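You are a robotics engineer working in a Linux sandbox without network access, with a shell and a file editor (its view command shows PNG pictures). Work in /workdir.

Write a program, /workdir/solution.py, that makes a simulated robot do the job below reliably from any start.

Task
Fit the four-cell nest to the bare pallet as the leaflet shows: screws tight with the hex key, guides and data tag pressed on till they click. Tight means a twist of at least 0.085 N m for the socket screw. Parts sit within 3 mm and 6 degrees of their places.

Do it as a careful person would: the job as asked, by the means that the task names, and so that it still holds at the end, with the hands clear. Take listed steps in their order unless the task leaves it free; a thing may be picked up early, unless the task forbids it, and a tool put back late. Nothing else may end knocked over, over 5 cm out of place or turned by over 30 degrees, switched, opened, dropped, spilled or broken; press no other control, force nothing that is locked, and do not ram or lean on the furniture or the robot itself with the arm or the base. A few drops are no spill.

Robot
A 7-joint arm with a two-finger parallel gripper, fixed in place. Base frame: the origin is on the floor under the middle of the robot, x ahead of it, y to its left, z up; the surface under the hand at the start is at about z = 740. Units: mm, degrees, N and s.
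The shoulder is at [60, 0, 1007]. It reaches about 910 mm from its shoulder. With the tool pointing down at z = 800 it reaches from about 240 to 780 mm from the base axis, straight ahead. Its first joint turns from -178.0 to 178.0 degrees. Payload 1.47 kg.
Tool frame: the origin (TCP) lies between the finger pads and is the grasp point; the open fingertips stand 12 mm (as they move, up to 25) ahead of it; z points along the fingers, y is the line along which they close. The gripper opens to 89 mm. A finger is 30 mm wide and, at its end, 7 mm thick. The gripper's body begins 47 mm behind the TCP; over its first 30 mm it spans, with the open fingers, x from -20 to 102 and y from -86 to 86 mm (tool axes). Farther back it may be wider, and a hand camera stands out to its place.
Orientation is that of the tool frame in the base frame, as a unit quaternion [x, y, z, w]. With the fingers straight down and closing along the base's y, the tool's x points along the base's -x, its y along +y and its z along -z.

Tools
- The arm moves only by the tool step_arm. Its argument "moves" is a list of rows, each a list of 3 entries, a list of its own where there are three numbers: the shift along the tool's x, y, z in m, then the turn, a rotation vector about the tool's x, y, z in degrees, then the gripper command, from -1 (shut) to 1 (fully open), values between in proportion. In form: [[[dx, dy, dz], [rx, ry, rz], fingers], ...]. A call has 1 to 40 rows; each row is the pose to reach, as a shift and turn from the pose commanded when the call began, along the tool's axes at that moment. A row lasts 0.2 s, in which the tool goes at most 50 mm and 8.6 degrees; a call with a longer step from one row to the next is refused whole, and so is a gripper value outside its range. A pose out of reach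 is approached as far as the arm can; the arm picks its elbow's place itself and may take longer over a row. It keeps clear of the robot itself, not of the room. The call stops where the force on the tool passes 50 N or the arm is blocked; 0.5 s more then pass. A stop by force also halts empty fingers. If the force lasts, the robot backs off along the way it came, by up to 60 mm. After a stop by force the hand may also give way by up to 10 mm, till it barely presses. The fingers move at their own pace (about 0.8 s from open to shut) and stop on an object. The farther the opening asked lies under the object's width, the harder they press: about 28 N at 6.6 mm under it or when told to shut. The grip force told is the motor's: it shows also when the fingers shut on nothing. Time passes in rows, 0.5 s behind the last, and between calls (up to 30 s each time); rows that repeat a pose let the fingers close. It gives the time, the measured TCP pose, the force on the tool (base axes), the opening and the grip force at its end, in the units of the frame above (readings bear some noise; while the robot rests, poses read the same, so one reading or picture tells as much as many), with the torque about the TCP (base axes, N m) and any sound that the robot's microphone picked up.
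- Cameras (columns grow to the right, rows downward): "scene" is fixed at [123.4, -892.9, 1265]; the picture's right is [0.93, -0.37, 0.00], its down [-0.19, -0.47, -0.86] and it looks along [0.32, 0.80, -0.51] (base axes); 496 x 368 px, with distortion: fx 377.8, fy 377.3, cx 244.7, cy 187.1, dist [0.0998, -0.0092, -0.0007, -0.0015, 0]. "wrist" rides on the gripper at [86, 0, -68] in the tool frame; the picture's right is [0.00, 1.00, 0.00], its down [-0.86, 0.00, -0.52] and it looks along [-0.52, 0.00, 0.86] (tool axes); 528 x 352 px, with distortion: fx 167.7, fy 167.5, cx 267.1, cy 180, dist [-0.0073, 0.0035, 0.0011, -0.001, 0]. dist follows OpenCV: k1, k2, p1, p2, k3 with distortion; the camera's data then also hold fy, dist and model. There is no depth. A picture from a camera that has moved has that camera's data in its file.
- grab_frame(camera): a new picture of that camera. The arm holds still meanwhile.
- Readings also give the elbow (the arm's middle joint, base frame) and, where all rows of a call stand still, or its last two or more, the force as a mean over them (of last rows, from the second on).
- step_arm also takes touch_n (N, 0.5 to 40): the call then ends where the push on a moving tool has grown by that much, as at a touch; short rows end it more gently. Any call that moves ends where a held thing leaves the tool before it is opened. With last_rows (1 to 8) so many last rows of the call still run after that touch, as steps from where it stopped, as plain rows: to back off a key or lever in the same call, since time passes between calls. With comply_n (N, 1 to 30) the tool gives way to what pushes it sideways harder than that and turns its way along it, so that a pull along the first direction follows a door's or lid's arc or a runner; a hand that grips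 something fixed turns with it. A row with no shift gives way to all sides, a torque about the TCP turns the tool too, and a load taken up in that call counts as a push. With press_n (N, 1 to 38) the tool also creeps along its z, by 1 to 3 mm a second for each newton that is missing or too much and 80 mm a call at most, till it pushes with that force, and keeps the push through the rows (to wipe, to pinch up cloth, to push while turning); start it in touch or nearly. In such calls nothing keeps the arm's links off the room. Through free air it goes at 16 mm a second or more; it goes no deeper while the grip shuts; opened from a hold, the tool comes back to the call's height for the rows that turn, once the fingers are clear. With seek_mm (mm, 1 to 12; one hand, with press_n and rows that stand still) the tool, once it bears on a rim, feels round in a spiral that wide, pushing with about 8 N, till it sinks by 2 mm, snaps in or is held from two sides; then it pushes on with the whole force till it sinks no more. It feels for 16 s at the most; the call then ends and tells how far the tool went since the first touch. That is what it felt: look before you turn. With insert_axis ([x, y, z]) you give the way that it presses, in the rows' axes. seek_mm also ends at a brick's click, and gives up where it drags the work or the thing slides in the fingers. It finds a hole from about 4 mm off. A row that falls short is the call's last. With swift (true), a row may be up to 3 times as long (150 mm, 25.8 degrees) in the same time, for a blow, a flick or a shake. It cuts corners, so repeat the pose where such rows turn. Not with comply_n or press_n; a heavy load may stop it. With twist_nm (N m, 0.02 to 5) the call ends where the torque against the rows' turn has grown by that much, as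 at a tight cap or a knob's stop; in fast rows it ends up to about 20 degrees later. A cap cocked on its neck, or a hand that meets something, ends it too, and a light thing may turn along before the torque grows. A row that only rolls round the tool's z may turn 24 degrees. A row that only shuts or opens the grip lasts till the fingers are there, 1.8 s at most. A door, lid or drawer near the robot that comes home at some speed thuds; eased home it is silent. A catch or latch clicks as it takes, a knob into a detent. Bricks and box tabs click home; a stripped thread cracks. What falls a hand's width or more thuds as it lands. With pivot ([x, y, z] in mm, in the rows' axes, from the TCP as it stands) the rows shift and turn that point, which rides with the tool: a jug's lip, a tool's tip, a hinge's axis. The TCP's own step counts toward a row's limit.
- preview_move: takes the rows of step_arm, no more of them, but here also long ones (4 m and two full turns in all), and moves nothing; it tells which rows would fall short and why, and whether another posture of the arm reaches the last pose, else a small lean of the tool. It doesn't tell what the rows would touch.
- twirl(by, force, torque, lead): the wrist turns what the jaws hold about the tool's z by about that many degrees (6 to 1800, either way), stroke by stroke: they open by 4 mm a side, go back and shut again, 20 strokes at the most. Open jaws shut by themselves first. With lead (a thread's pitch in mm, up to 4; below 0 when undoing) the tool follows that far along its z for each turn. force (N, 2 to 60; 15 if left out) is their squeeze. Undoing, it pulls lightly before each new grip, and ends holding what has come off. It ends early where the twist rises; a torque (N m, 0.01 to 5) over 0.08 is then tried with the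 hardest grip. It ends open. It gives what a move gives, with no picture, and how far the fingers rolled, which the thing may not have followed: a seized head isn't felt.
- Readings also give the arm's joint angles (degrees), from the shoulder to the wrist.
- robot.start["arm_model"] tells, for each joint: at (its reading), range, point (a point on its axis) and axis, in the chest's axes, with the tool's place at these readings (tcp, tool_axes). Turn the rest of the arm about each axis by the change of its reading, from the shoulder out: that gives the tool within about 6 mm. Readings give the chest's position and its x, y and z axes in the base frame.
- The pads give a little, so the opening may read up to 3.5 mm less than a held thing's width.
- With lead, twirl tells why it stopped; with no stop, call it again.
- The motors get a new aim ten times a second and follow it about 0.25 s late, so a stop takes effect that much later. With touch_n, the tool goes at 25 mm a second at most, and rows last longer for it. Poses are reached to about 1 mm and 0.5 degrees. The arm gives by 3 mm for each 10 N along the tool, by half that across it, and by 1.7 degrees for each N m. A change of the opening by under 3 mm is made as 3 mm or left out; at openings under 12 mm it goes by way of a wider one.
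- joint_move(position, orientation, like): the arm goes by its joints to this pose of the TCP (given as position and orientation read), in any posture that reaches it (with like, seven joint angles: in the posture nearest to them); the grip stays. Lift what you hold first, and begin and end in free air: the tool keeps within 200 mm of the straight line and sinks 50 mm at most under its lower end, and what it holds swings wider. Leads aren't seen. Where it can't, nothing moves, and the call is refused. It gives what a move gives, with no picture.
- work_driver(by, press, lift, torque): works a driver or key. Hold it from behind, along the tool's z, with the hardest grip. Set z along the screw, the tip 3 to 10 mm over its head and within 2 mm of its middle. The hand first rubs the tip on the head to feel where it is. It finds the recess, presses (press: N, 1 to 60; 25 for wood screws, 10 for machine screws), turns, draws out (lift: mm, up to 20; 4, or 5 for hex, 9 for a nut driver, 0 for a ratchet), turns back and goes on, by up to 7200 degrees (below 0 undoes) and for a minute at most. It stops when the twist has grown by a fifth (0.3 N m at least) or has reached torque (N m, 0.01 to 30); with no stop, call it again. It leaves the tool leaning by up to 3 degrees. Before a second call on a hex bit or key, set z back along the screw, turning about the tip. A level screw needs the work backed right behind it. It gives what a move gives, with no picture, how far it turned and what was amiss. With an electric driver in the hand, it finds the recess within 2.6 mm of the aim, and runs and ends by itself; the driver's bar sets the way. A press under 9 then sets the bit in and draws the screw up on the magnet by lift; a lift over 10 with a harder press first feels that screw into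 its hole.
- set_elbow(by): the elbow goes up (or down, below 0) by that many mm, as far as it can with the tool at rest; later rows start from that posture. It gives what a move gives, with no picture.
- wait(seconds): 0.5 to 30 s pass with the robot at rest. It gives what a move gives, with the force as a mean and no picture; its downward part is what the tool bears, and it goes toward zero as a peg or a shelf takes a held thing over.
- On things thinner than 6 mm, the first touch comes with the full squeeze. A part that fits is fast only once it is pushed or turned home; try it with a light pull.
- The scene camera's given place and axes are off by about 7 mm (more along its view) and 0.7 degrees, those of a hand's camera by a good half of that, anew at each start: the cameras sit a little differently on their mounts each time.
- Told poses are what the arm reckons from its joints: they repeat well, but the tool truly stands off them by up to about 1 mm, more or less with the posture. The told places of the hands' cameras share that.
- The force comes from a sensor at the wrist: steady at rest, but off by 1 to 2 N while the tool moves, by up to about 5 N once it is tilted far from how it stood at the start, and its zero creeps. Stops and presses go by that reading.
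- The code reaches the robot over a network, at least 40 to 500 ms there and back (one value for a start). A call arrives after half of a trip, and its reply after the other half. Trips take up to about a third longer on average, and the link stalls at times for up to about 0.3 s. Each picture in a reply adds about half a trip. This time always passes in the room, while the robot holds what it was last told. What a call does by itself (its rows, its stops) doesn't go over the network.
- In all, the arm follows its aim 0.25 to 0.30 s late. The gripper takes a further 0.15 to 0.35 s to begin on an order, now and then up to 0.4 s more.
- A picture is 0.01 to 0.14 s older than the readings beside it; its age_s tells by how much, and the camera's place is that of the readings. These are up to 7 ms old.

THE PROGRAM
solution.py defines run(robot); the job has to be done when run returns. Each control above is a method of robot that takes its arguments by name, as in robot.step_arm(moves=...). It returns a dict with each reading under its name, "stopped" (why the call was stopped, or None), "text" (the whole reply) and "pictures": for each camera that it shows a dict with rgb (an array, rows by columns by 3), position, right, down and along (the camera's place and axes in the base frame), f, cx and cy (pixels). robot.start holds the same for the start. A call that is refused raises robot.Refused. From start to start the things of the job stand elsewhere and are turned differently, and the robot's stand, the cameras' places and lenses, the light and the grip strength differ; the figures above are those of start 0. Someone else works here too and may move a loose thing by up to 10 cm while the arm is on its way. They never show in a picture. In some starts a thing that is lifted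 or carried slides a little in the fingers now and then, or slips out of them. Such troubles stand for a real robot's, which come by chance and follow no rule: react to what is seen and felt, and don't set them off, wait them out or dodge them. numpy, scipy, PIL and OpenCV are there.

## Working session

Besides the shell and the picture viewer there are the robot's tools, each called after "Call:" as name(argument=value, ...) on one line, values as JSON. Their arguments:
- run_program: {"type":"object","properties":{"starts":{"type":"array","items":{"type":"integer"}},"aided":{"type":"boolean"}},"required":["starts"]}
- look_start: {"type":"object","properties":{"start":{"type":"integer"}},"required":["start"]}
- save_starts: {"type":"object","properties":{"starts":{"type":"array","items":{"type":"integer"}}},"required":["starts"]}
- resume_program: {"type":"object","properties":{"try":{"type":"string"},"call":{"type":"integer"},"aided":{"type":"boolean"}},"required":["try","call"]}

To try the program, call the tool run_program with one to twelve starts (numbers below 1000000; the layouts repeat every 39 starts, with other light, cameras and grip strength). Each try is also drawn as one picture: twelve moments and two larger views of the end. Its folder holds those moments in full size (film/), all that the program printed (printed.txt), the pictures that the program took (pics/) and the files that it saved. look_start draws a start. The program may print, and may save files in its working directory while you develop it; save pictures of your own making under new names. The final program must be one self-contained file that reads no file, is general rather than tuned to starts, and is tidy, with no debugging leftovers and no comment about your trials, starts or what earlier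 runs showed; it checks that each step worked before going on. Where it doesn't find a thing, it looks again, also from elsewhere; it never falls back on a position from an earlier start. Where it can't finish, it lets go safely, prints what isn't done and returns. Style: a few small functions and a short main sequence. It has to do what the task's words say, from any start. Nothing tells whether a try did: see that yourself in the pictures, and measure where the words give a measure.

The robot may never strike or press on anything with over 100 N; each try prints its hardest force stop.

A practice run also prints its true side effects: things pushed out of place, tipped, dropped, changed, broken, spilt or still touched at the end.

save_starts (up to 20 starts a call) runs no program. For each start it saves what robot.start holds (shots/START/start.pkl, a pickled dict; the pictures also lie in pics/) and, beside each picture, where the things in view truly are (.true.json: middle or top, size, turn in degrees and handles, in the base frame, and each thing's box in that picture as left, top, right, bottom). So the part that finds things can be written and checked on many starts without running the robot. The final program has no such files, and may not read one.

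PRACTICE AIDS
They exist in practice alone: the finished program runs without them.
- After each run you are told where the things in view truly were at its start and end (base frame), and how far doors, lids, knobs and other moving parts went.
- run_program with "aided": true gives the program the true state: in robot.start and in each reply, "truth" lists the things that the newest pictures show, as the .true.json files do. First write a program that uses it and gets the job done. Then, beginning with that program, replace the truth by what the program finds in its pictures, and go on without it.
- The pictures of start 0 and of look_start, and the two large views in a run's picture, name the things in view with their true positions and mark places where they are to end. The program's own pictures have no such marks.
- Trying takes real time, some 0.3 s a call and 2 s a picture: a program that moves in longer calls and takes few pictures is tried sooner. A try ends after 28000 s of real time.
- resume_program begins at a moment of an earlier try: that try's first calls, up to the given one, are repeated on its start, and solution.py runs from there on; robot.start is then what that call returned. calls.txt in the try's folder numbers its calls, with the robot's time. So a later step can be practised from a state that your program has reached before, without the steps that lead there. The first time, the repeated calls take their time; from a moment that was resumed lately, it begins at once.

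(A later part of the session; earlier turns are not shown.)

```bash
cd /workdir && cat src/f_arm.py src/k_job.py src/z_main.py
```

```text
# ---------------------------------------------------------------- moving the arm

DETOURS = [apply(turn(Z * side), (aside, 0, up)) for up in (50, 110, 180, 260)
           for aside, side in [(0, 0)] + [(up * 0.7, side) for side in range(0, 360, 60)]]


class Dropped(Trouble):
    """The held thing has left the fingers."""


class Refused(Trouble):
    """The robot would not make a move."""


class Arm:
    """The robot, moved by poses in the base frame."""

    def __init__(self, robot):
        self.robot = robot
        self.model = Kinematics(robot.start)
        self.clicks = 0
        self.take(robot.start)
        self.aim = self.tool
        self.opening = FULL_OPENING
        self.load = None        # the held part, with its pose in the tool's frame
        self.held_width = 0.0
        self.mount = inverse(self.tool) @ View(robot.start['pictures']['wrist'], self.width, self.tool).told
        self.correction = np.eye(4)

    def take(self, reply):
        self.tool = pose(reply['position'], Rotation.from_quat(reply['orientation']).as_matrix())
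        self.joints = np.array(reply['joint angles'], float)
        self.width = reply['width']
        self.force = np.array(reply['wrist_force'], float)
        self.twist = reply['moment'][2]
        self.clicks += any(line.startswith('heard') and ('snap' in line or 'click' in line) for line in reply['text'].split('\n'))
        return reply['stopped']

    def call(self, control, **arguments):
        """Run one of the robot's controls; returns why it stopped, or None."""
        try:
            stopped = self.take(getattr(self.robot, control)(**arguments))
        except self.robot.Refused as refusal:
            raise Refused(f'{control} was refused: {refusal}') from None
        if stopped:
            self.aim = self.tool
        if self.load is not None and self.width < self.held_width - 3:
            self.load = None
            raise Dropped('it slipped out of the fingers')
        return stopped

    def row(self, goal):
        return [(apply(inverse(self.aim), goal[:3, 3]) / 1000).tolist(), rotation_between(self.aim, goal).tolist(),
                float(np.clip(2 * self.opening / FULL_OPENING - 1, -1, 1))]

    def rows(self, goals, stride):
        rows, last = [], self.aim
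        for goal in goals:
            spin = rotation_between(last, goal)
            count = int(max(distance(goal[:3, 3], last[:3, 3]) / stride, np.linalg.norm(spin) / 8)) + 1
            for part in np.arange(1, count + 1) / count:
                place = last[:3, 3] + part * (goal[:3, 3] - last[:3, 3])
                rows.append(self.row(pose(place, (last @ turn(spin * part))[:3, :3])))
            last = goal
        return rows

    def move(self, *goals, stride=40.0, touch=None):
        """Go through the goals on straight lines. Returns False where it stopped at a touch."""
        rows = self.rows(goals, stride)
        self.aim = goals[-1]
        stopped = self.call('step_arm', moves=rows, **({'touch_n': touch} if touch else {}))
        if stopped and 'as much as was asked' not in stopped:
            raise Trouble(f'the arm stopped: {stopped}')
        return not stopped

    def rise(self, height, stride=40.0):
        self.move(raised(self.aim, height), stride=stride)

    def grip(self, opening):
        self.opening = opening
        self.call('step_arm', moves=[self.row(self.aim)])

    def press(self, force, seconds=1.0, **options):
        self.rub([self.aim] * round(seconds * 5), force, **options)

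    def rub(self, tools, force, **options):
        """Go through the tool poses, one a row, while pushing straight down with a force."""
        stopped = self.call('step_arm', moves=[self.row(tool) for tool in tools], press_n=force,
                            insert_axis=(-Z @ self.aim[:3, :3]).tolist(), **options)
        self.aim = self.tool
        return stopped

    def look(self):
        picture = self.robot.grab_frame(camera='wrist')['pictures']['wrist']
        return View(picture, self.width, self.tool).locate(self.mount, self.correction)

    def body(self):
        hand = hand_boxes(self.width)
        return hand if self.load is None else hand + self.load.boxes()

    def clearance(self, q, obstacles):
        """How far hand, load and wrist keep from the obstacles in each posture."""
        return np.minimum(self.body().at(self.model.forward(q)[0]).gap(obstacles),
                          self.model.wrist_boxes(q).gap(obstacles))

    def free_above(self, tool, joints, obstacles):
        """How far straight above the tool pose the hand has room to swing, and the posture there."""
        heights = np.arange(0, 121, 10.0)
        q, strain = self.model.solve([raised(tool, height) for height in heights], joints)
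        q[0], strain[0] = joints, 0
        room = self.clearance(q, obstacles)
        open_way = np.logical_and.accumulate(np.isfinite(strain) & (room > min(room[0], 2) - 1))
        i = np.where(open_way, np.minimum(room, 12) - heights / 100, -np.inf).argmax()
        return heights[i], q[i]

    def route(self, joints, obstacles):
        """Postures that lead to the given one, round the obstacles."""
        ends = np.array([self.joints, joints])
        margin = min(16.0, self.clearance(ends, obstacles).min() - 3)

        def is_clear(a, b):
            return self.clearance(np.linspace(a, b, int(np.abs(b - a).max() / 3) + 4), obstacles).min() >= margin

        if is_clear(*ends):
            return [joints]
        detours = []
        for end, tool in zip(ends, self.model.forward(ends)[0]):
            q, strain = self.model.solve([pose(shift) @ tool for shift in DETOURS], end)
            detours.append([(0, end)] + [(np.linalg.norm(shift) + 40 * cost, stop) for shift, stop, cost
                                         in zip(DETOURS, q, strain) if np.isfinite(cost) and is_clear(end, stop)])
        for (first, a), (second, b) in sorted(itertools.product(*detours), key=lambda way: way[0][0] + way[1][0])[:300]:
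            if is_clear(a, b):
                return [stop for length, stop in ((first, a), (second, b)) if length] + [joints]
        raise Trouble('there is no clear way')

    def swing(self, joints, goal=None):
        """Go by the joints, in halves where the tool would swing far out or sink."""
        tools = self.model.forward(np.linspace(self.joints, joints, 13))[0]
        places = tools[:, :3, 3]
        if (distance(places, np.linspace(places[0], places[-1], 13)).max() > 120
                or places[:, 2].min() < places[[0, -1], 2].min() - 30):
            self.swing((self.joints + joints) / 2)
            return self.swing(joints, goal)
        self.aim = tools[-1] if goal is None else goal
        try:
            stopped = self.call('joint_move', position=self.aim[:3, 3].tolist(), like=joints.tolist(),
                                orientation=Rotation.from_matrix(self.aim[:3, :3]).as_quat().tolist())
        except Refused:
            self.aim = self.tool
            if np.abs(joints - self.joints).max() < 20:
                raise
            self.swing((self.joints + joints) / 2)
            return self.swing(joints, goal)
        if stopped:
            raise Trouble(f'the arm stopped: {stopped}')

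    def travel(self, goal, obstacles, joints=None):
        if joints is None:
            (joints,), (strain,) = self.model.solve(goal)
            if not np.isfinite(strain):
                raise Trouble('the pose is out of reach')
        departure, _ = self.free_above(self.aim, self.joints, obstacles)
        if departure > 0:
            self.rise(departure, stride=20)
        arrival, joints = self.free_above(goal, joints, obstacles)
        *over, _ = self.route(joints, obstacles)
        for stop in over:
            self.swing(stop)
        self.swing(joints, raised(goal, arrival))
        if arrival > 0:
            self.move(goal, stride=20)


# ---------------------------------------------------------------- the job

ATTEMPTS = 12
SCREW_RISE = 5.0        # how far a screw stands up before it is turned in
STROKE = 307.0          # five flats of the key, and its play in the socket
FIRST_ROLL = -160.0     # the wrist's angle at the start of a stroke
TIGHT = 0.15            # N m
STAGING_SPOTS = [(-165, -70), (-165, 70), (150, -85), (150, 85)]
SPARE_SPOTS = [(x, y) for x in (-290, -370) for y in (-130, -40, 50)] + [(x, -185) for x in range(-200, 401, 100)]


@dataclass(eq=False)
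class Slot:
    """A place where a part belongs."""
    kind: Kind
    pose: np.ndarray
    entry: float            # how far above it the part meets its holes or pins
    needs_click: bool = False

    def goals(self):
        """Poses to let the part go in, and their costs; a screw may slide down the rest of the way."""
        heights = {0: 0.0, 7: 0.2, 11: 0.5, 15: 1.2} if self.kind is SCREW else {0: 0.0}
        poses = [alike(self.kind, raised(self.pose, height)) for height in heights]
        return np.vstack(poses), np.repeat(list(heights.values()), len(poses[0]))

    def holds(self, part):
        """Whether the part sits in the slot; the key may lean and spin a little."""
        foot = (0, 0, self.kind.points[:, 2].min())
        lean, spin = (angle_between(part.pose[:3, i], self.pose[:3, i]) for i in (2, 0))
        spin = 0 if self.kind.is_round else min(spin, 180 - spin) / (3 if self.kind is KEY else 1)
        return (part.kind is self.kind and part.match > 0.45 and max(lean, spin) < 5.5
                and distance(apply(part.pose, foot), apply(self.pose, foot)) < 2.2)


class Job(Handler):

    def slots(self, kind, spots, level, entry, needs_click=False):
        return [Slot(kind, self.pallet @ pose((x, y, level + kind.seat)), entry, needs_click) for x, y in spots]

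    def persist(self, step, *arguments):
        """Repeat a step, each time with an empty hand, till it tells that it is done."""
        for _ in range(ATTEMPTS):
            try:
                self.put_back()
                if step(*arguments):
                    return
            except Trouble as trouble:
                print('trying again:', trouble)
                self.recover(trouble)
        raise Trouble('it did not work in many attempts')

    def put_back(self):
        """Lay a part that is still held down where it came from."""
        if self.arm.load is not None:
            self.lay_down(self.taken_by.start, self.taken_by.joints[0])

    def recover(self, trouble):
        """Get the hand clear, and find what has been dropped."""
        arm = self.arm
        place = arm.tool[:3, 3]
        try:
            if arm.clearance(arm.joints[None], self.obstacles())[0] < 20:
                arm.rise(APPROACH, stride=15)
            if isinstance(trouble, Dropped):
                self.look_for_missing(place)
        except Trouble as further:
            print('while recovering:', further)

    def resting_poses(self, part, spots):
        """Poses in which the part can be laid down on those of the spots that are free."""
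        places = apply(self.pallet, [(x, y, 0) for x, y in spots])
        places[:, 2] = self.supports().top(places)
        reach = part.kind.size / 2 + 12
        room = Boxes.of((-reach, reach, -reach, reach, 1.5, 50))
        frames = [pose(place, self.pallet[:3, :3]) for place in places]
        frames = [T for T in frames if room.at(T).gap(self.obstacles(part)) > 0.5]
        rests = [rest for rest in part.kind.rests if rest[2, 2] > -0.5 and not (part.kind is KEY and rest[2, 2] > 0.5)]
        return np.reshape([alike(part.kind, T @ turn(Z * yaw) @ rest, 180)
                           for T in frames for yaw in range(0, 360, 30) for rest in rests], (-1, 4, 4))

    def plan(self, part, goals, **options):
        return plan_move(self.arm.model, part.kind, (alike(part.kind, part.pose), 0), goals, self.scene(part), **options)

    def move_part(self, part, plan):
        self.take(part, plan)
        self.lay_down(plan.goal, plan.joints[1])

    def stage(self, part, slot):
        """Lay the part down so that it can be taken to its slot from there. Returns whether there was a way."""
        poses = self.resting_poses(part, STAGING_SPOTS + SPARE_SPOTS[:3])
        plan = self.plan(part, (poses, 0), firm=False) if len(poses) else None
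        for _ in range(3 if plan else 0):
            onward = plan_move(self.arm.model, part.kind, (poses, 0), slot.goals(), self.scene(part))
            better = onward and self.plan(part, (alike(part.kind, onward.start), 0), firm=False)
            if onward is None or better:
                plan = better or plan
                break
            poses = poses[np.abs(poses[:, 2, :3] @ onward.start[2, :3]) < 0.9]
            if not len(poses):
                break
        if plan:
            self.move_part(part, plan)
        return plan is not None

    def clear_away(self, part):
        """Move a part that is in the way to a spare spot. Returns whether there was a way."""
        if part.kind is KEY:
            holes = [self.rack @ pose((x, y, 0)) @ KEY_STAND for x, y, _, radius in RACK_DOTS if radius < 3.5]
            self.persist(self.advance, Slot(KEY, holes[1], 14))
            return True
        part = self.inspect(part)
        poses = self.resting_poses(part, SPARE_SPOTS)
        plan = self.plan(part, (poses, 0), firm=False) if len(poses) else None
        if plan:
            self.move_part(part, plan)
        return plan is not None

    def rearrange(self, part, slot):
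        """Do one thing towards being able to take the part to its slot."""
        if self.stage(part, slot):
            return
        push = plan_push(self.arm.model, part, heading(self.pallet[:3, 0]), self.scene(part))
        if push is not None:
            return self.shove(part, push)
        neighbours = [(other.boxes().gap(part.boxes(), 90.0), other) for other in self.loose if other is not part]
        for gap, other in sorted(neighbours, key=lambda pair: pair[0]):
            if gap < 90 and self.clear_away(other):
                return
        raise Trouble(f'there is no way to take the {part.kind.name}')

    def choose(self, slot):
        """The loose part that is easiest to take to the slot."""
        parts = [part for part in self.loose if part.kind is slot.kind]
        best, limit = parts[np.random.randint(len(parts))], np.inf
        for part in parts if len(parts) > 1 else []:
            plan = self.plan(part, slot.goals(), limit=limit)
            if plan is not None:
                best, limit = part, plan.cost
        return best

    def advance(self, slot):
        """Do one thing towards filling the slot. Returns whether it is filled."""
        kind = slot.kind
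        for part in self.loose:
            if slot.holds(part):
                return self.settle_in(slot, part)
        room = kind.boxes.at(slot.pose).grown(2) + kind.boxes.at(raised(slot.pose, slot.entry)).grown(2)
        for part in self.loose:
            if part.kind is not kind and part.boxes().gap(room) < 0:
                self.clear_away(part)
                return False
        if not any(part.kind is kind for part in self.loose):
            self.look_for_missing(slot.pose[:3, 3], kind)
            return False
        in_slot = [part for part in self.loose if part.kind is kind and part.boxes().gap(room) < 0]
        part = self.inspect(in_slot[0] if in_slot else self.choose(slot))
        plan = self.plan(part, slot.goals())
        if plan is None:
            self.rearrange(part, slot)
            return False
        self.take(part, plan)
        clicks = self.arm.clicks
        if not self.insert(plan.goal, plan.joints[1], slot.entry - (plan.goal[2, 3] - slot.pose[2, 3])):
            raise Trouble(f'the {kind.name} does not go in')
        slot.needs_click &= self.arm.clicks == clicks
        self.let_go()
        return self.settle_in(slot, None)

    def settle_in(self, slot, known):
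        """See that the part sits in the slot, and press it home where it has to click."""
        arm = self.arm
        part = Part(slot.kind, slot.pose)
        self.loose = [other for other in self.loose if other is not known] + [part]
        if slot.needs_click:
            clicks = arm.clicks
            self.press_home(part, 35)
            slot.needs_click = arm.clicks == clicks
        seen = self.fit_near(part, [arm.look()])
        if not slot.holds(seen):
            seen = self.fit_near(part, self.close_views(part.place, self.obstacles(), self.blockers(part)))
        if not slot.holds(seen):
            self.look_round(part.place, self.blockers(part))
            return False
        if slot.kind is KEY:
            part.pose = seen.pose
        elif not slot.needs_click:
            self.loose.remove(part)
            self.fitted.append(part)
        return not slot.needs_click

    def fit(self, slot):
        self.persist(self.advance, slot)

    def key_stand(self):
        return Slot(KEY, self.rack @ KEY_STAND, STAND_DEPTH)

    def take_key(self):
        """Take the key from its stand, deep in the fingers and in line with them."""
        stand = self.key_stand()
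        if not any(stand.holds(part) for part in self.loose):
            self.fit(stand)
        key = self.inspect(next(part for part in self.loose if part.kind is KEY))
        if not stand.holds(key):
            raise Trouble('the key is not in its stand')
        holds = np.array([pose((0, 0, 21 + fingertip(18))) @ tool_axes(side) for side in (0, 180)])
        joints, strain = self.arm.model.solve(raised(key.pose @ holds, APPROACH))
        i = np.argmin(strain + self.scene(key).penalty(hand_boxes(18, 33), key.pose @ holds))
        self.take(key, Plan(0, 18, 33, key.pose, stand.pose, holds[i], (joints[i], joints[i]), True))
        self.taken_by.start = stand.pose

    def drive(self, screw):
        """Turn a screw in with the held key, stroke by stroke, till it is tight."""
        arm = self.arm
        reach = apply(arm.load.pose, (0, 0, -52))[2]
        tool = pose(apply(screw.pose, (0, 0, 17)) + reach * Z) @ tool_axes(0)
        (joints,), _ = arm.model.solve(raised(tool, 20))
        tool = tool @ turn(Z * (FIRST_ROLL - joints[6]))
        joints[6] = FIRST_ROLL
        self.hover(tool, joints, 22)
        free_twist, wait = arm.twist, 9
        for _ in range(14):
            stopped = arm.roll(STROKE, 24, wait, press_n=6, twist_nm=TIGHT)
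            for _ in range(3 if stopped else 0):
                arm.roll(10, 3, press_n=6)
                if arm.twist - free_twist > TIGHT:
                    arm.roll(-8, 8)
                    arm.rise(25, stride=10)
                    return
            height, wait = arm.tool[2, 3] - tool[2, 3] + 9, 3
            arm.rise(12, stride=7)
            arm.swing(joints, raised(tool, height))
        raise Trouble('the screw does not get tight')

    def tighten(self, screws):
        """Tighten the screws that are left in the list. Returns whether all are tight and the key is back."""
        if screws:
            self.take_key()
            while screws:
                self.drive(screws[0])
                screws[0].pose = raised(screws[0].pose, -SCREW_RISE)
                screws.pop(0)
            self.put_back()
        self.fit(self.key_stand())
        return True


def run(robot):
    job = Job(Arm(robot))
    job.set_up()
    do_job(job)


def do_job(job):
    for slot in job.slots(RAIL, RAIL_PLACES, 0, 12) + job.slots(SCREW, SCREW_HOLES, RAIL_HEIGHT + SCREW_RISE, 23):
        job.fit(slot)
    job.persist(job.tighten, [part for part in job.fitted if part.kind is SCREW])
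    for slot in (job.slots(GUIDE, GUIDE_PLACES, 0, 10, True) + job.slots(POST, POST_HOLES, RAIL_HEIGHT, 12)
                 + job.slots(PEG, [FOUR_CELL_HOLE], 0, 12) + job.slots(TAG, [TAG_STUD], 0, 8, True)):
        job.fit(slot)
```

```bash
cd /workdir && cat src/j_handling.py
```

```text
# ---------------------------------------------------------------- handling a part

PECKS = [(0, 0), (1.3, 0), (-1.3, 0), (0, 1.2), (0, -1.2), (1.5, 1.3), (-1.5, -1.3), (1.5, -1.3), (-1.5, 1.3),
         (2.6, 0), (-2.6, 0), (0, 2.4), (0, -2.4), (3.9, 0), (-3.9, 0)]


class Handler(Stock):
    """The single actions on parts."""

    def __init__(self, arm):
        super().__init__(arm)
        self.taken_by = None    # the plan by which the held part was taken

    def hover(self, tool, joints, height=APPROACH):
        """Go to a pose above the tool pose, in a posture like the given one."""
        above = raised(tool, height)
        (joints,), (strain,) = self.arm.model.solve(above, joints)
        if not np.isfinite(strain):
            raise Trouble('the pose is out of reach')
        self.arm.travel(above, self.obstacles(), joints)

    def feel_down(self, tool, beyond):
        """Go down to the tool pose and a little beyond; returns how far above it something was touched, or None."""
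        arm = self.arm
        if arm.aim[2, 3] > tool[2, 3] + 9 and not arm.move(raised(tool, 5), stride=5, touch=4):
            return arm.tool[2, 3] - tool[2, 3]
        return None if arm.move(raised(tool, -beyond), stride=1.5, touch=2) else arm.tool[2, 3] - tool[2, 3]

    def reach_down(self, tool):
        """Bring the empty hand down to a pose; fingertips that go close to the ground feel for it."""
        arm = self.arm
        drops = np.arange(0, 3, 0.1)
        sunk = hand_boxes(arm.opening).at(np.array([raised(tool, -drop) for drop in drops])).gap(self.supports()) < 0
        room = drops[sunk.argmax()] if sunk.any() else None
        touched = self.feel_down(tool, 0 if room is None else room + 2)
        if touched is not None and touched > (1.5 if room is None else 2.5 - room):
            raise Trouble('something is in the way of the fingers')
        if room is not None:
            arm.move(tool if touched is None else raised(tool, touched + room))

    def take(self, part, plan):
        arm = self.arm
        tool = plan.start @ plan.hold
        self.hover(tool, plan.joints[0])
        arm.grip(plan.opening)
        view = arm.look()
        seen = self.fit_near(part, [view])
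        in_view = len(outline(view, part.kind, part.pose, self.blockers(part))[0]) > 30
        if in_view and (seen.match < 0.25 or seen.match > 0.5 and distance(seen.place, part.place) > 3):
            raise Trouble(f'the {part.kind.name} has moved')
        self.reach_down(tool)
        arm.grip(0)
        if not -(2.5 if plan.firm else 5) < arm.width - plan.width < 2.5:
            arm.grip(plan.opening)
            raise Trouble(f'the {part.kind.name} is not properly between the fingers')
        self.loose.remove(part)
        self.taken_by, arm.load, arm.held_width = plan, Part(part.kind, inverse(plan.hold)), arm.width
        arm.move(raised(tool, APPROACH), stride=20)

    def let_go(self):
        arm = self.arm
        arm.load = None
        arm.grip(min(arm.width + 8, FULL_OPENING))
        arm.rise(APPROACH, stride=15)

    def lay_down(self, goal, joints):
        """Put the held part down in a resting pose, which may be in a hole."""
        kind = self.arm.load.kind
        depth = self.supports().top(goal[None, :3, 3])[0] - apply(goal, kind.points)[:, 2].min()
        if depth > 5 and goal[2, 2] > 0.85:
            self.insert(goal, joints, depth)
        else:
            tool = goal @ inverse(self.arm.load.pose)
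            self.hover(tool, joints)
            self.feel_down(tool, 3)
        self.loose.append(Part(kind, goal))
        self.let_go()

    def insert(self, goal, joints, entry):
        """Lower the held part to its goal, by entry into its holes or onto its pins. Returns whether it went in."""
        arm = self.arm
        self.hover(goal @ inverse(arm.load.pose), joints, max(APPROACH, entry + 25))
        self.check_hold()
        tool = goal @ inverse(arm.load.pose)
        arm.move(raised(tool, entry + 14))
        if self.feel_down(raised(tool, entry), 4) is not None and not self.find_way_in():
            return False
        if arm.tool[2, 3] > tool[2, 3] + 1:
            arm.move(raised(arm.aim, tool[2, 3] - 1 - arm.aim[2, 3]), stride=2.5, touch=3)
        if arm.load.kind is not SCREW:
            arm.press(8)
        return arm.tool[2, 3] - tool[2, 3] < max(3.5, entry - 5)

    def find_way_in(self):
        """With the held part on a rim, feel for the way in. A part that would turn in the fingers is not dragged."""
        arm = self.arm
        rim = arm.tool
        across = unit(np.cross(rim[:3, 1], Z))
        for i, (x, y) in enumerate(PECKS if arm.load.kind in (SCREW, KEY) else PECKS[:1]):
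            if i:
                there = pose(x * across + y * rim[:3, 1]) @ rim
                arm.move(raised(arm.aim, 3), raised(there, 3), stride=3)
                if self.feel_down(there, 4) is None:
                    return True
            arm.press(5, 0.6)
            if arm.tool[2, 3] < rim[2, 3] - 2.5:
                return True
        if arm.load.kind not in (SCREW, KEY):
            arm.press(10, seek_mm=4)
        return arm.tool[2, 3] < rim[2, 3] - 2.5

    def check_hold(self):
        """Notice where the held part has slid or turned in the fingers."""
        arm = self.arm
        if arm.load.kind is KEY:
            view = arm.look()
            view.hand = view.hand.grown(-1.5)
            T, (_, y, z, _) = view.tool @ arm.load.pose, view.tool[:3].T
            in_pads = yielding([z], [y], apply(view.tool, 12 * Z) - T[:3, 3])
            fits = [fit_outline(KEY, pose(slide * z) @ T, [view], self.blockers(), in_pads) for slide in (0, 6, 12)]
            seen = max(fits, key=lambda part: part.match)
            if seen.match > 0.5:
                arm.load.pose = inverse(view.tool) @ seen.pose

    def press_home(self, part, force):
        """Press on the top of a part with shut fingers."""
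        arm = self.arm
        top = apply(part.pose, (0, 0, part.kind.points[:, 2].max()))
        turns = np.array([tool_axes(side, tilt) for side in range(0, 360, 30) for tilt in (0, -20)])
        tools = pose(top) @ turns @ pose((0, 0, -fingertip(0)))
        joints, strain = arm.model.solve(raised(tools, APPROACH))
        costs = (strain + self.scene(part).penalty(hand_boxes(0, arm.width), tools) + angle_between(tools[:, :3, 2], -Z) / 4
                 + np.abs(joints - arm.joints).max(1) / 100)
        i = costs.argmin()
        if not np.isfinite(costs[i]):
            raise Trouble(f'the top of the {part.kind.name} is out of reach')
        self.hover(tools[i], joints[i])
        arm.grip(0)
        arm.move(raised(tools[i], 16))
        self.feel_down(tools[i], 3)
        arm.press(force, 2.4)
        arm.rise(APPROACH)
        arm.grip(FULL_OPENING)

    def shove(self, part, push):
        arm = self.arm
        self.hover(push.start, push.joints)
        arm.grip(push.opening)
        touched = self.feel_down(push.start, 4)
        if touched is not None and touched > 3:
            raise Trouble('something is in the way of the fingers')
        height = (touched or 0) + (-1.2 if push.on_shank else 1.2 * (touched is not None))
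        arm.move(raised(push.start, height))
        arm.move(raised(push.end, height), stride=5, touch=10)
        way = (arm.tool[:3, 3] - push.start[:3, 3]) * [1, 1, 0]
        part.pose = pose(way * max(0, 1 - 3 / np.linalg.norm(way))) @ part.pose
        arm.move(raised(pose(-2 * unit(way)) @ arm.aim, 3), raised(push.start, 3), raised(push.start, APPROACH), stride=20)
```

```bash
cd /workdir && cat src/c_kinematics.py src/d_camera.py src/e_finding.py
```

```text
# ---------------------------------------------------------------- kinematics

class Kinematics:
    """The arm's model, for many postures at once."""

    def __init__(self, start):
        model = start['arm_model']
        chest = pose(start['chest position'], np.array(start['chest axes']).T)
        self.zero = np.array(model['at'])
        self.limits = np.array(model['range']) + [4, -4]
        self.points = apply(chest, model['point'])
        self.axes = unit(np.array(model['axis']) @ chest[:3, :3].T)
        self.tool = chest @ pose(model['tcp'], Rotation.from_matrix(np.array(model['tool_axes']).T).as_matrix())
        self.shoulder = self.points[1]

    def forward(self, q):
        """Tool poses, and a point on and the direction of each joint's axis."""
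        T = np.tile(np.eye(4), (len(q), 1, 1))
        points, axes = [], []
        for i, (point, axis) in enumerate(zip(self.points, self.axes)):
            points.append(T[:, :3, :3] @ point + T[:, :3, 3])
            axes.append(T[:, :3, :3] @ axis)
            K = np.cross(np.eye(3), axis)
            angle = np.radians(q[:, i] - self.zero[i])[:, None, None]
            step = np.tile(np.eye(4), (len(q), 1, 1))
            step[:, :3, :3] += np.sin(angle) * K + (1 - np.cos(angle)) * (K @ K)
            step[:, :3, 3] = point - step[:, :3, :3] @ point
            T = T @ step
        return T @ self.tool, np.stack(points, 1), np.stack(axes, 1)

    def solve(self, goals, seeds=None):
        """Elbow-up postures for the goals, and their strain; it is infinite where out of reach."""
        goals = np.reshape(goals, (-1, 4, 4))
        if seeds is None:
            bearing = heading(goals[:, :3, 3] - 200 * goals[:, :3, 2] - self.shoulder)
            seeds = np.tile([0.0, 10, 0, 110, 0, 60, 0], (len(goals), 1))
            seeds[:, 0], seeds[:, 6] = bearing, wrapped(bearing - heading(goals[:, :3, 1]) - 90)
        q = np.array(np.broadcast_to(seeds, (len(goals), 7)))
        for step in range(24):
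            tool, points, axes = self.forward(q)
            spin = Rotation.from_matrix(goals[:, :3, :3] @ tool[:, :3, :3].transpose(0, 2, 1)).as_rotvec()
            error = np.hstack([goals[:, :3, 3] - tool[:, :3, 3], 250 * spin])
            J = np.concatenate([np.cross(axes, tool[:, None, :3, 3] - points), 250 * axes], 2).transpose(0, 2, 1)
            wish = -np.radians(q) * [0, 0, 0.3, 0, 0.05, 0, 0] * (step < 16)
            missing = error - np.einsum('nij,nj->ni', J, wish)
            damped = J @ J.transpose(0, 2, 1) + 100 * np.eye(6)
            change = wish + np.einsum('nij,ni->nj', J, np.linalg.solve(damped, missing[..., None])[..., 0])
            q += np.degrees(change / np.maximum(1, np.abs(change).max(1, keepdims=True) / 0.4))
            q[:, :6] = np.clip(q[:, :6], *self.limits[:6].T)
        q[:, 6] = wrapped(q[:, 6])
        room = np.minimum(q - self.limits[:, 0], self.limits[:, 1] - q).min(1)
        stretch = distance(points[:, 5], self.shoulder)
        strain = np.maximum(0, 1 - room / 20) + np.maximum(0, (stretch - 590) / 40) + np.maximum(0, 1 - np.abs(q[:, 5]) / 15)
        return q, np.where((np.linalg.norm(error, axis=1) < 1) & (room >= 0) & (stretch < 641), strain, np.inf)

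    def wrist_boxes(self, q):
        """Cubes round the wrist and the forearm."""
        points = self.forward(q)[1]
        poses = np.tile(np.eye(4), (len(q), 2, 1, 1))
        poses[:, 0, :3, 3] = points[:, 5]
        poses[:, 1, :3, 3] = 0.65 * points[:, 5] + 0.35 * points[:, 3]
        return Boxes(poses, np.full((2, 3), 55.0))


# ---------------------------------------------------------------- pictures

class View:
    """One picture of the hand camera, with the place that it was taken from."""

    def __init__(self, picture, opening, read_tool):
        self.rgb = picture['rgb'].astype(np.float32)
        self.smooth = cv2.GaussianBlur(self.rgb, (0, 0), 0.55)
        axes = np.array([picture['right'], picture['down'], picture['along']]).T
        self.told = self.camera = pose(picture['position'], Rotation.from_matrix(axes).as_matrix())
        self.focal = np.array([picture['f'], picture.get('fy', picture['f'])])
        self.centre = np.array([picture['cx'], picture['cy']])
        self.distortion = np.array(picture.get('dist', np.zeros(5)), float)
        self.opening, self.read_tool = opening, read_tool
        self.tool = self.hand = None
        self.images = {}

    def locate(self, mount, correction):
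        """Take the told mount of the camera and the correction to it into account."""
        self.camera = self.told @ correction
        self.tool = self.told @ inverse(mount)
        self.hand = (finger_boxes(self.opening) + PALM).grown(1.5).at(self.tool)
        return self

    @property
    def eye(self):
        return self.camera[:3, 3]

    def project(self, points, camera=None):
        camera = self.camera if camera is None else camera
        local = (points - camera[:3, 3]) @ camera[:3, :3]
        x, y = np.moveaxis(np.clip(local[..., :2] / np.maximum(local[..., 2:], 1e-3), -3, 3), -1, 0)
        k1, k2, p1, p2, k3 = self.distortion
        r = x * x + y * y
        gain = 1 + r * (k1 + r * (k2 + r * k3))
        bent = [x * gain + 2 * p1 * x * y + p2 * (r + 2 * x * x), y * gain + p1 * (r + 2 * y * y) + 2 * p2 * x * y]
        return np.stack(bent, -1) * self.focal + self.centre

    def rays(self, pixels):
        K = np.array([[self.focal[0], 0, self.centre[0]], [0, self.focal[1], self.centre[1]], [0, 0, 1]])
        flat = cv2.undistortPoints(np.reshape(pixels, (-1, 1, 2)).astype(float), K, self.distortion)[:, 0]
        return unit(np.c_[flat, np.ones(len(flat))]) @ self.camera[:3, :3].T

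    def on_level(self, pixels, height):
        rays = self.rays(pixels)
        return self.eye + rays * ((height - self.eye[2]) / np.minimum(rays[:, 2], -1e-3))[:, None]

    def shows(self, points, obstacles=None):
        """Which points are inside the picture, and hidden by neither the hand nor the obstacles."""
        pixels = self.project(points)
        inside = (pixels > 2).all(1) & (pixels < np.array(self.rgb.shape[1::-1]) - 3).all(1)
        blockers = self.hand if obstacles is None else self.hand + obstacles
        return inside & (blockers.ray_hits(self.eye, points) > 0.995)

    def image(self, mix):
        """A weighted sum of the colour channels."""
        if mix not in self.images:
            self.images[mix] = self.smooth @ np.float32(mix)
        return self.images[mix]

    def mask(self, hues):
        """Where the picture has a strong colour of these hues or, without hues, is black on a lighter ground."""
        if hues not in self.images:
            if hues is None:
                grey = self.image(GREY)
                found = grey < 0.55 * cv2.morphologyEx(grey, cv2.MORPH_CLOSE, np.ones((21, 21)))
            else:
                hue, strength, light = cv2.split(cv2.cvtColor(self.smooth / 255, cv2.COLOR_RGB2HSV))
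                found = ((hue / 2 - hues[0]) % 180 < hues[1] - hues[0] + 1) & (strength > 0.4) & (light > 0.15)
            self.images[hues] = np.pad(np.float32(found[1:-1, 1:-1]), 1)
        return self.images[hues]


GREY = (1 / 3, 1 / 3, 1 / 3)


def sample(image, pixels, method=cv2.INTER_LINEAR):
    """The image's values at a two-dimensional array of pixel positions."""
    return cv2.remap(image, pixels.astype(np.float32), None, method, borderMode=cv2.BORDER_REPLICATE)


def measure_dot(view, frame, dot, search):
    """The pixel at the middle of a dark hole that is expected at dot = (x, y, z, radius), or None."""
    radius, cell = dot[3], 0.4
    ticks = np.arange(-(search + radius + 4), search + radius + 4, cell)
    grid = np.stack([*np.meshgrid(ticks, ticks), np.zeros((len(ticks),) * 2)], -1)
    patch = sample(view.image(GREY), view.project(apply(frame, grid + dot[:3])), cv2.INTER_CUBIC)
    smooth = cv2.GaussianBlur(patch, (0, 0), radius / 2 / cell)
    middle = grid.reshape(-1, 3)[np.where(distance(grid, 0) < search, smooth, np.inf).argmin()]
    for _ in range(3):
        r = distance(grid, middle)
        ring = (r > radius + 2.5) & (r < radius + 4)
        terms = grid + Z
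        darkness = 1 - patch / np.maximum(terms @ np.linalg.lstsq(terms[ring], patch[ring], rcond=None)[0], 1)
        depth = np.percentile(darkness[r < radius], 80)
        if depth < 0.25 or darkness[ring].std() > 0.12 * depth:
            return None
        weight = np.clip((darkness / depth - 0.15) / 0.6, 0, 1) * (r < radius + 2.5)
        middle = np.tensordot(weight, grid, 2) / weight.sum()
    if abs(np.sqrt(weight.sum() / np.pi) * cell - radius) > 1.0:
        return None
    return view.project(apply(frame, dot[:3] + middle))


def measure_dots(view, frame, dots, search=3.0, obstacles=None):
    """The holes of a pattern that the view shows: their places in the frame, and their pixels."""
    shown = view.shows(apply(frame, dots[:, :3] + Z), obstacles)
    pairs = [(dot[:3], measure_dot(view, frame, dot, search)) for dot in dots[shown]]
    pairs = [pair for pair in pairs if pair[1] is not None]
    return np.reshape([p[0] for p in pairs], (-1, 3)), np.reshape([p[1] for p in pairs], (-1, 2))


def dark_spots(view, height):
    """Places on a level where the picture has a small dark spot on a lighter ground."""
    grey = view.image(GREY)
    ground = cv2.morphologyEx(grey, cv2.MORPH_CLOSE, cv2.getStructuringElement(cv2.MORPH_ELLIPSE, (13, 13)))
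    _, _, stats, middles = cv2.connectedComponentsWithStats(((grey < 0.7 * ground) & (ground > 70)).astype(np.uint8))
    middles = middles[1:][stats[1:, 2:4].max(1) < 16]
    if not len(middles):
        return np.zeros((0, 3))
    places = view.on_level(middles, height)
    return places[distance(places, view.eye) < 700]


def aligned(view, frame, dots, reach=25.0):
    """The frame, shifted so that as many of its holes as possible fall on the view's dark spots."""
    places = apply(frame, dots[:, :3])
    shifts = (dark_spots(view, places[0, 2])[:, None] - places).reshape(-1, 3)
    shifts = shifts[distance(shifts, 0) < reach]
    agree = distance(shifts[:, None], shifts) < 3.5
    if agree.sum(1).max(initial=0) < 3:
        return frame
    return pose(shifts[agree[agree.sum(1).argmax()]].mean(0)) @ frame


def find_pattern(spots, dots, height, spare, tolerance=4.0):
    """The level frame, at that height, that lays the pattern on the spots with few holes to spare."""
    model, found = dots[:, 0] + 1j * dots[:, 1], spots[:, 0] + 1j * spots[:, 1]
    best, best_cost = None, np.inf
    pairs = sorted(itertools.combinations(range(len(model)), 2), key=lambda p: -abs(model[p[0]] - model[p[1]]))
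    for i, j in pairs[:10]:
        spans = found[None] - found[:, None]
        a, b = np.nonzero(np.abs(np.abs(spans) / abs(model[j] - model[i]) - 1) < 0.04)
        laid = found[a, None] + (spans[a, b] / (model[j] - model[i]))[:, None] * (model - model[i])
        for guess in laid:
            misses = np.abs(guess[:, None] - found)
            near = misses.min(1) < tolerance
            cost = np.minimum(misses.min(1), tolerance).sum() + tolerance * (~near).sum()
            if (~near).sum() <= spare and cost < best_cost:
                best, best_cost = (model[near], found[misses.argmin(1)[near]]), cost
    if best is None:
        return None
    spin = np.angle(np.vdot(best[0] - best[0].mean(), best[1] - best[1].mean()))
    origin = best[1].mean() - np.exp(1j * spin) * best[0].mean()
    return pose((origin.real, origin.imag, height)) @ turn(Z * np.degrees(spin))


# ---------------------------------------------------------------- finding parts in pictures

CELL = 2.0
EDGE_BIAS = 0.25    # pixels by which blur makes a part look smaller


def yielding(shifts=(), turns=(), lever=0 * Z):
    """The stiffness of a part that can shift along some axes and turn about others, lever away from its middle."""
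    motions = np.array([4 * np.r_[axis, 0, 0, 0] for axis in shifts]
                       + [7 * np.r_[np.radians(np.cross(lever, axis)), axis] for axis in turns])
    return inverse(motions.T @ motions + 1e-5 * np.eye(6))


FREE = yielding((X, Y, Z), (X, Y, Z))
RESTING = yielding((X, Y), (Z,))


def outline(view, kind, T, obstacles):
    """The visible points of the part's outline, and the outline's normals there in the picture."""
    hulls, points, normals = [], [], []
    for solid in kind.solids[:kind.shown]:
        corners = apply(T, solid)
        pixels = np.float32(view.project(corners))
        order = cv2.convexHull(pixels, returnPoints=False)[:, 0]
        after = np.roll(order, -1)
        sides = pixels[after] - pixels[order]
        ends = np.cumsum(distance(sides, 0) + 1e-6)
        along = (np.arange(48) + 0.5) / 48 * ends[-1]
        i = np.searchsorted(ends, along)
        back = ((ends[i] - along) / (distance(sides[i], 0) + 1e-6))[:, None]
        points.append(back * corners[order[i]] + (1 - back) * corners[after[i]])
        normals.append(unit(sides[i] + 1e-9) @ [[0, -1], [1, 0]])
        hulls.append(pixels[order])
    points, normals = np.vstack(points), np.vstack(normals)
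    keep = view.shows(points + 1.5 * unit(view.eye - T[:3, 3]) + Z, obstacles)
    if len(hulls) > 1:
        beside = view.project(points) + normals
        keep &= [all(cv2.pointPolygonTest(hull, tuple(p), False) < 0 for hull in hulls) for p in beside]
    return points[keep], normals[keep]


def edges(view, kind, T, obstacles, reach):
    """Along the outline: how it moves with the pose, how far off the picture's edge is, and how clear that is."""
    points, normals = outline(view, kind, T, obstacles)
    if len(points) < 12:
        return np.zeros((0, 6)), np.zeros(0), np.zeros(0), np.zeros(0)
    pixels = view.project(points)
    slopes = np.stack([np.sum((view.project(points + axis) - pixels) * normals, 1) for axis in (X, Y, Z)], 1)
    scale = np.median(distance(slopes, 0))
    span = max(2.0, reach * scale)
    steps = np.arange(-np.ceil(span) - 2, np.ceil(span) + 2.1, 0.5)
    profile = sample(view.smooth, pixels[:, None] + steps[:, None] * normals[:, None], cv2.INTER_CUBIC).clip(0)
    likeness = np.log(profile + 8) @ kind.mix
    leaves = np.clip((likeness[:, :-6] - likeness[:, 6:] - 0.1) / 0.25, 0, 1)
    change, steps = distance(profile[:, 2:-4], profile[:, 4:-2]), steps[3:-3] + EDGE_BIAS
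    best = (leaves * change * np.exp(-0.5 * (steps / span) ** 2))[:, 1:-1].argmax(1) + 1
    before, peak, after = (change[np.arange(len(best)), best + k] for k in (-1, 0, 1))
    offsets = steps[best] + np.clip(0.25 * (before - after) / np.minimum(before - 2 * peak + after, -1e-9), -0.5, 0.5)
    clear = leaves[np.arange(len(best)), best]
    motion = np.hstack([slopes, np.radians(np.cross(points - T[:3, 3], slopes))])
    return motion, offsets, clear, np.exp(-(offsets / (0.5 + 0.7 * scale)) ** 2)


def fit_outline(kind, T, views, obstacles, stiffness, reaches=(6, 4, 3, 2, 1.5)):
    """The part whose outline lies best on the pictures' edges, starting from the pose T."""
    for reach in reaches:
        found = [edges(view, kind, T, obstacles, reach) for view in views]
        if kind is KEY:
            handle = Boxes(KEY.boxes.poses[:1], KEY.boxes.halves[:1]).at(T)
            found += [edges(view, KEY_SHAFT, T, obstacles + handle, reach) for view in views]
        motion, offsets, clear, near = map(np.concatenate, zip(*found))
        step = np.zeros(6)
        for _ in range(3):
            weighted = motion.T * (clear / (1 + ((offsets - motion @ step) / (0.4 * reach)) ** 2))
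            step = np.linalg.solve(weighted @ motion + stiffness, weighted @ offsets)
        T = nudged(T, step)
    return Part(kind, T, np.sum(clear * near) / (len(near) + 6))


def best_views(views, kind, T, obstacles, count=4):
    """The views that show most of the part from nearest by."""
    worth = [len(outline(view, kind, T, obstacles)[0]) / distance(view.eye, T[:3, 3]) for view in views]
    return [views[i] for i in np.argsort(worth)[::-1][:count]]


def agreement(kind, views, points, obstacles):
    """For a map of points: the share of the views that see the kind's colour there."""
    votes = np.array([sample(view.mask(kind.hues), view.project(points)) for view in views])
    likely = votes.sum(0) > 0.5
    shown = np.array([view.shows(points[likely], obstacles) for view in views])
    share = np.zeros(likely.shape, np.float32)
    share[likely] = (votes[:, likely] * shown).sum(0) / (shown.sum(0) + 0.3)
    return share


def footprint(kind, T):
    """A filter that answers 1 to the part's shape from above, and less to larger shapes."""
    middle = int(kind.size * 0.7 / CELL) + 5
    inside = np.zeros((2 * middle + 1,) * 2, np.uint8)
    for solid in kind.solids[:kind.shown]:
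        corners = apply(T, solid)[:, :2]
        corners = ((corners - unit(corners - corners.mean(0))) / CELL + middle) * 16
        cv2.fillConvexPoly(inside, cv2.convexHull(np.int32(corners)), 1, shift=4)
    ring = cv2.dilate(inside, np.ones((7, 7))) - cv2.dilate(inside, np.ones((3, 3)))
    return np.float32(inside / inside.sum() - 0.6 * ring / ring.sum())


def settle(kind, guesses, views, supports, obstacles):
    """The best fit from resting poses; a leaning pose is taken only where it is clearly better."""
    views = best_views(views, kind, guesses[0], obstacles)
    fits = sorted((fit_outline(kind, T, views, obstacles, RESTING) for T in guesses), key=lambda part: -part.match)
    if fits[0].match > 0.3 and len(views) > 1:
        for part in fits[:2]:
            fits.append(fit_outline(kind, part.pose, views, obstacles, FREE, (4, 3, 2, 1.5, 1.5)))
            fits[-1].match -= 0.06
    for part in fits:
        may_be_in_hole = part.pose[2, 2] > 0.85
        points = apply(part.pose, kind.solids[0] if may_be_in_hole else kind.points)
        sunk = (supports.grown([-2.5, -2.5, 0]).top(points) - points[:, 2]).max()
        if sunk > 2.5 or part.boxes().gap(obstacles) > 3.5:
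            part.match = 0.0
        part.pose = raised(part.pose, max(0.0, sunk))
    return max(fits, key=lambda part: part.match)


def find_coloured(kind, count, views, ground, supports, obstacles):
    """Up to count parts of a kind on the ground, a map of points in rows along y and columns along x."""
    frame = turn(Z * heading(ground[0, 1] - ground[0, 0]))
    share = agreement(kind, views, ground + Z * (4 if kind.hues is None else 13), obstacles)
    laid = [[turn(Z * yaw) @ rest for yaw in range(0, 15 if kind.is_round and abs(rest[2, 2]) > 0.9 else 360, 15)]
            for rest in kind.rests]
    answers = [np.array([cv2.filter2D(share, -1, footprint(kind, T)) for T in poses]) for poses in laid]
    best = np.max([answer.max(0) for answer in answers], 0)
    parts = []
    for _ in range(count + 8):
        if best.max() < 0.3 or sum(part.match > 0.65 for part in parts) >= count:
            break
        away = distance(ground[..., :2], ground.reshape(-1, 3)[best.argmax(), :2])
        near = away < 0.4 * kind.size
        guesses = []
        for poses, answer in zip(laid, answers):
            i, j = np.unravel_index(answer[:, near].argmax(), (len(poses), near.sum()))
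            guesses += [pose(ground[near][j]) @ frame @ poses[k] for k in {i, (i + len(poses) // 2) % len(poses)}]
        part = settle(kind, guesses, views, supports, obstacles)
        best[away < 0.3 * kind.size] = 0
        if part.match > 0.45 and all(part.boxes().gap(other.boxes()) > -4 for other in parts):
            parts.append(part)
            covered = cv2.convexHull(np.int32(apply(inverse(pose(ground[0, 0]) @ frame) @ part.pose, kind.points)[:, :2] / CELL))
            covered = cv2.dilate(cv2.fillConvexPoly(np.zeros(best.shape), covered, 1), np.ones((5, 5))) > 0
            for answer in answers + [best]:
                answer[..., covered] = 0
    return sorted(parts, key=lambda part: -part.match)[:count]


def fit_rail(T, views, obstacles):
    """The rail whose holes lie best on those in the pictures, starting from the pose T."""
    for search in (8.0, 3.0):
        seen = [(view, *measure_dots(view, T, RAIL_DOTS, search, obstacles)) for view in views]

        def misfit(step):
            errors = [(view.project(apply(nudged(T, step), points)) - pixels).ravel() for view, points, pixels in seen]
            return np.concatenate(errors + [step * [0.01, 0.01, 0.1, 0.3, 0.3, 0.01]])

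        fit = least_squares(misfit, np.zeros(6), loss='soft_l1', f_scale=0.4)
        T = nudged(T, fit.x)
    holes = {tuple(point) for _, points, _ in seen for point in points}
    return Part(RAIL, T, len(holes) / 6 * (np.median(np.abs(fit.fun)) < 0.7))


def find_rails(count, views, levels, obstacles):
    """Up to count rails that lie on one of the levels."""
    rails = []
    for level, view in itertools.product(levels, views):
        spots = dark_spots(view, level + RAIL_HEIGHT)
        while len(rails) < count:
            for rail in rails:
                spots = spots[np.abs(apply(inverse(rail.pose), spots)[:, :2] / [130, 20]).max(1) > 1]
            T = find_pattern(spots, RAIL_DOTS, level + RAIL.seat, spare=1, tolerance=2.5)
            rail = None if T is None else fit_rail(T, best_views(views, RAIL, T, obstacles), obstacles)
            if rail is None or rail.match < 0.8 or any(rail.boxes().gap(other.boxes()) < -3 for other in rails):
                break
            rails.append(rail)
    return rails


def find_leaflet(views, ground):
    """The leaflet's pose, from where its lower edge ends the green mat."""
    green = np.zeros(ground.shape[:2], np.float32)
    for view in views:
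        light = view.image(GREY)
        mat = np.pad(np.float32((view.image((-1, 1, 0)) > 0.13 * light) & (light > 40))[1:-1, 1:-1], 1)
        green = np.maximum(green, sample(mat, view.project(ground)))
    middle = 130
    x, y = np.meshgrid(*[np.arange(-middle, middle + 1) * CELL] * 2)
    best = (0, None)
    for yaw in np.arange(-25, 25.1, 0.5):
        along, back = np.moveaxis(np.stack([x, y], -1) @ turn(Z * yaw)[:2, :2], -1, 0)
        depth = np.minimum(210 - np.abs(along), back)
        rim = np.float32(-np.sign(depth) * (np.abs(depth) < 10) * (back < 60))
        answer = cv2.filter2D(green, -1, 2 * rim / np.abs(rim).sum())
        if answer.max() > best[0]:
            place = ground.reshape(-1, 3)[answer.argmax()]
            best = (answer.max(), pose(place) @ turn(Z * (yaw + heading(ground[0, 1] - ground[0, 0]))))
    return best[1] if best[0] > 0.55 else None
```

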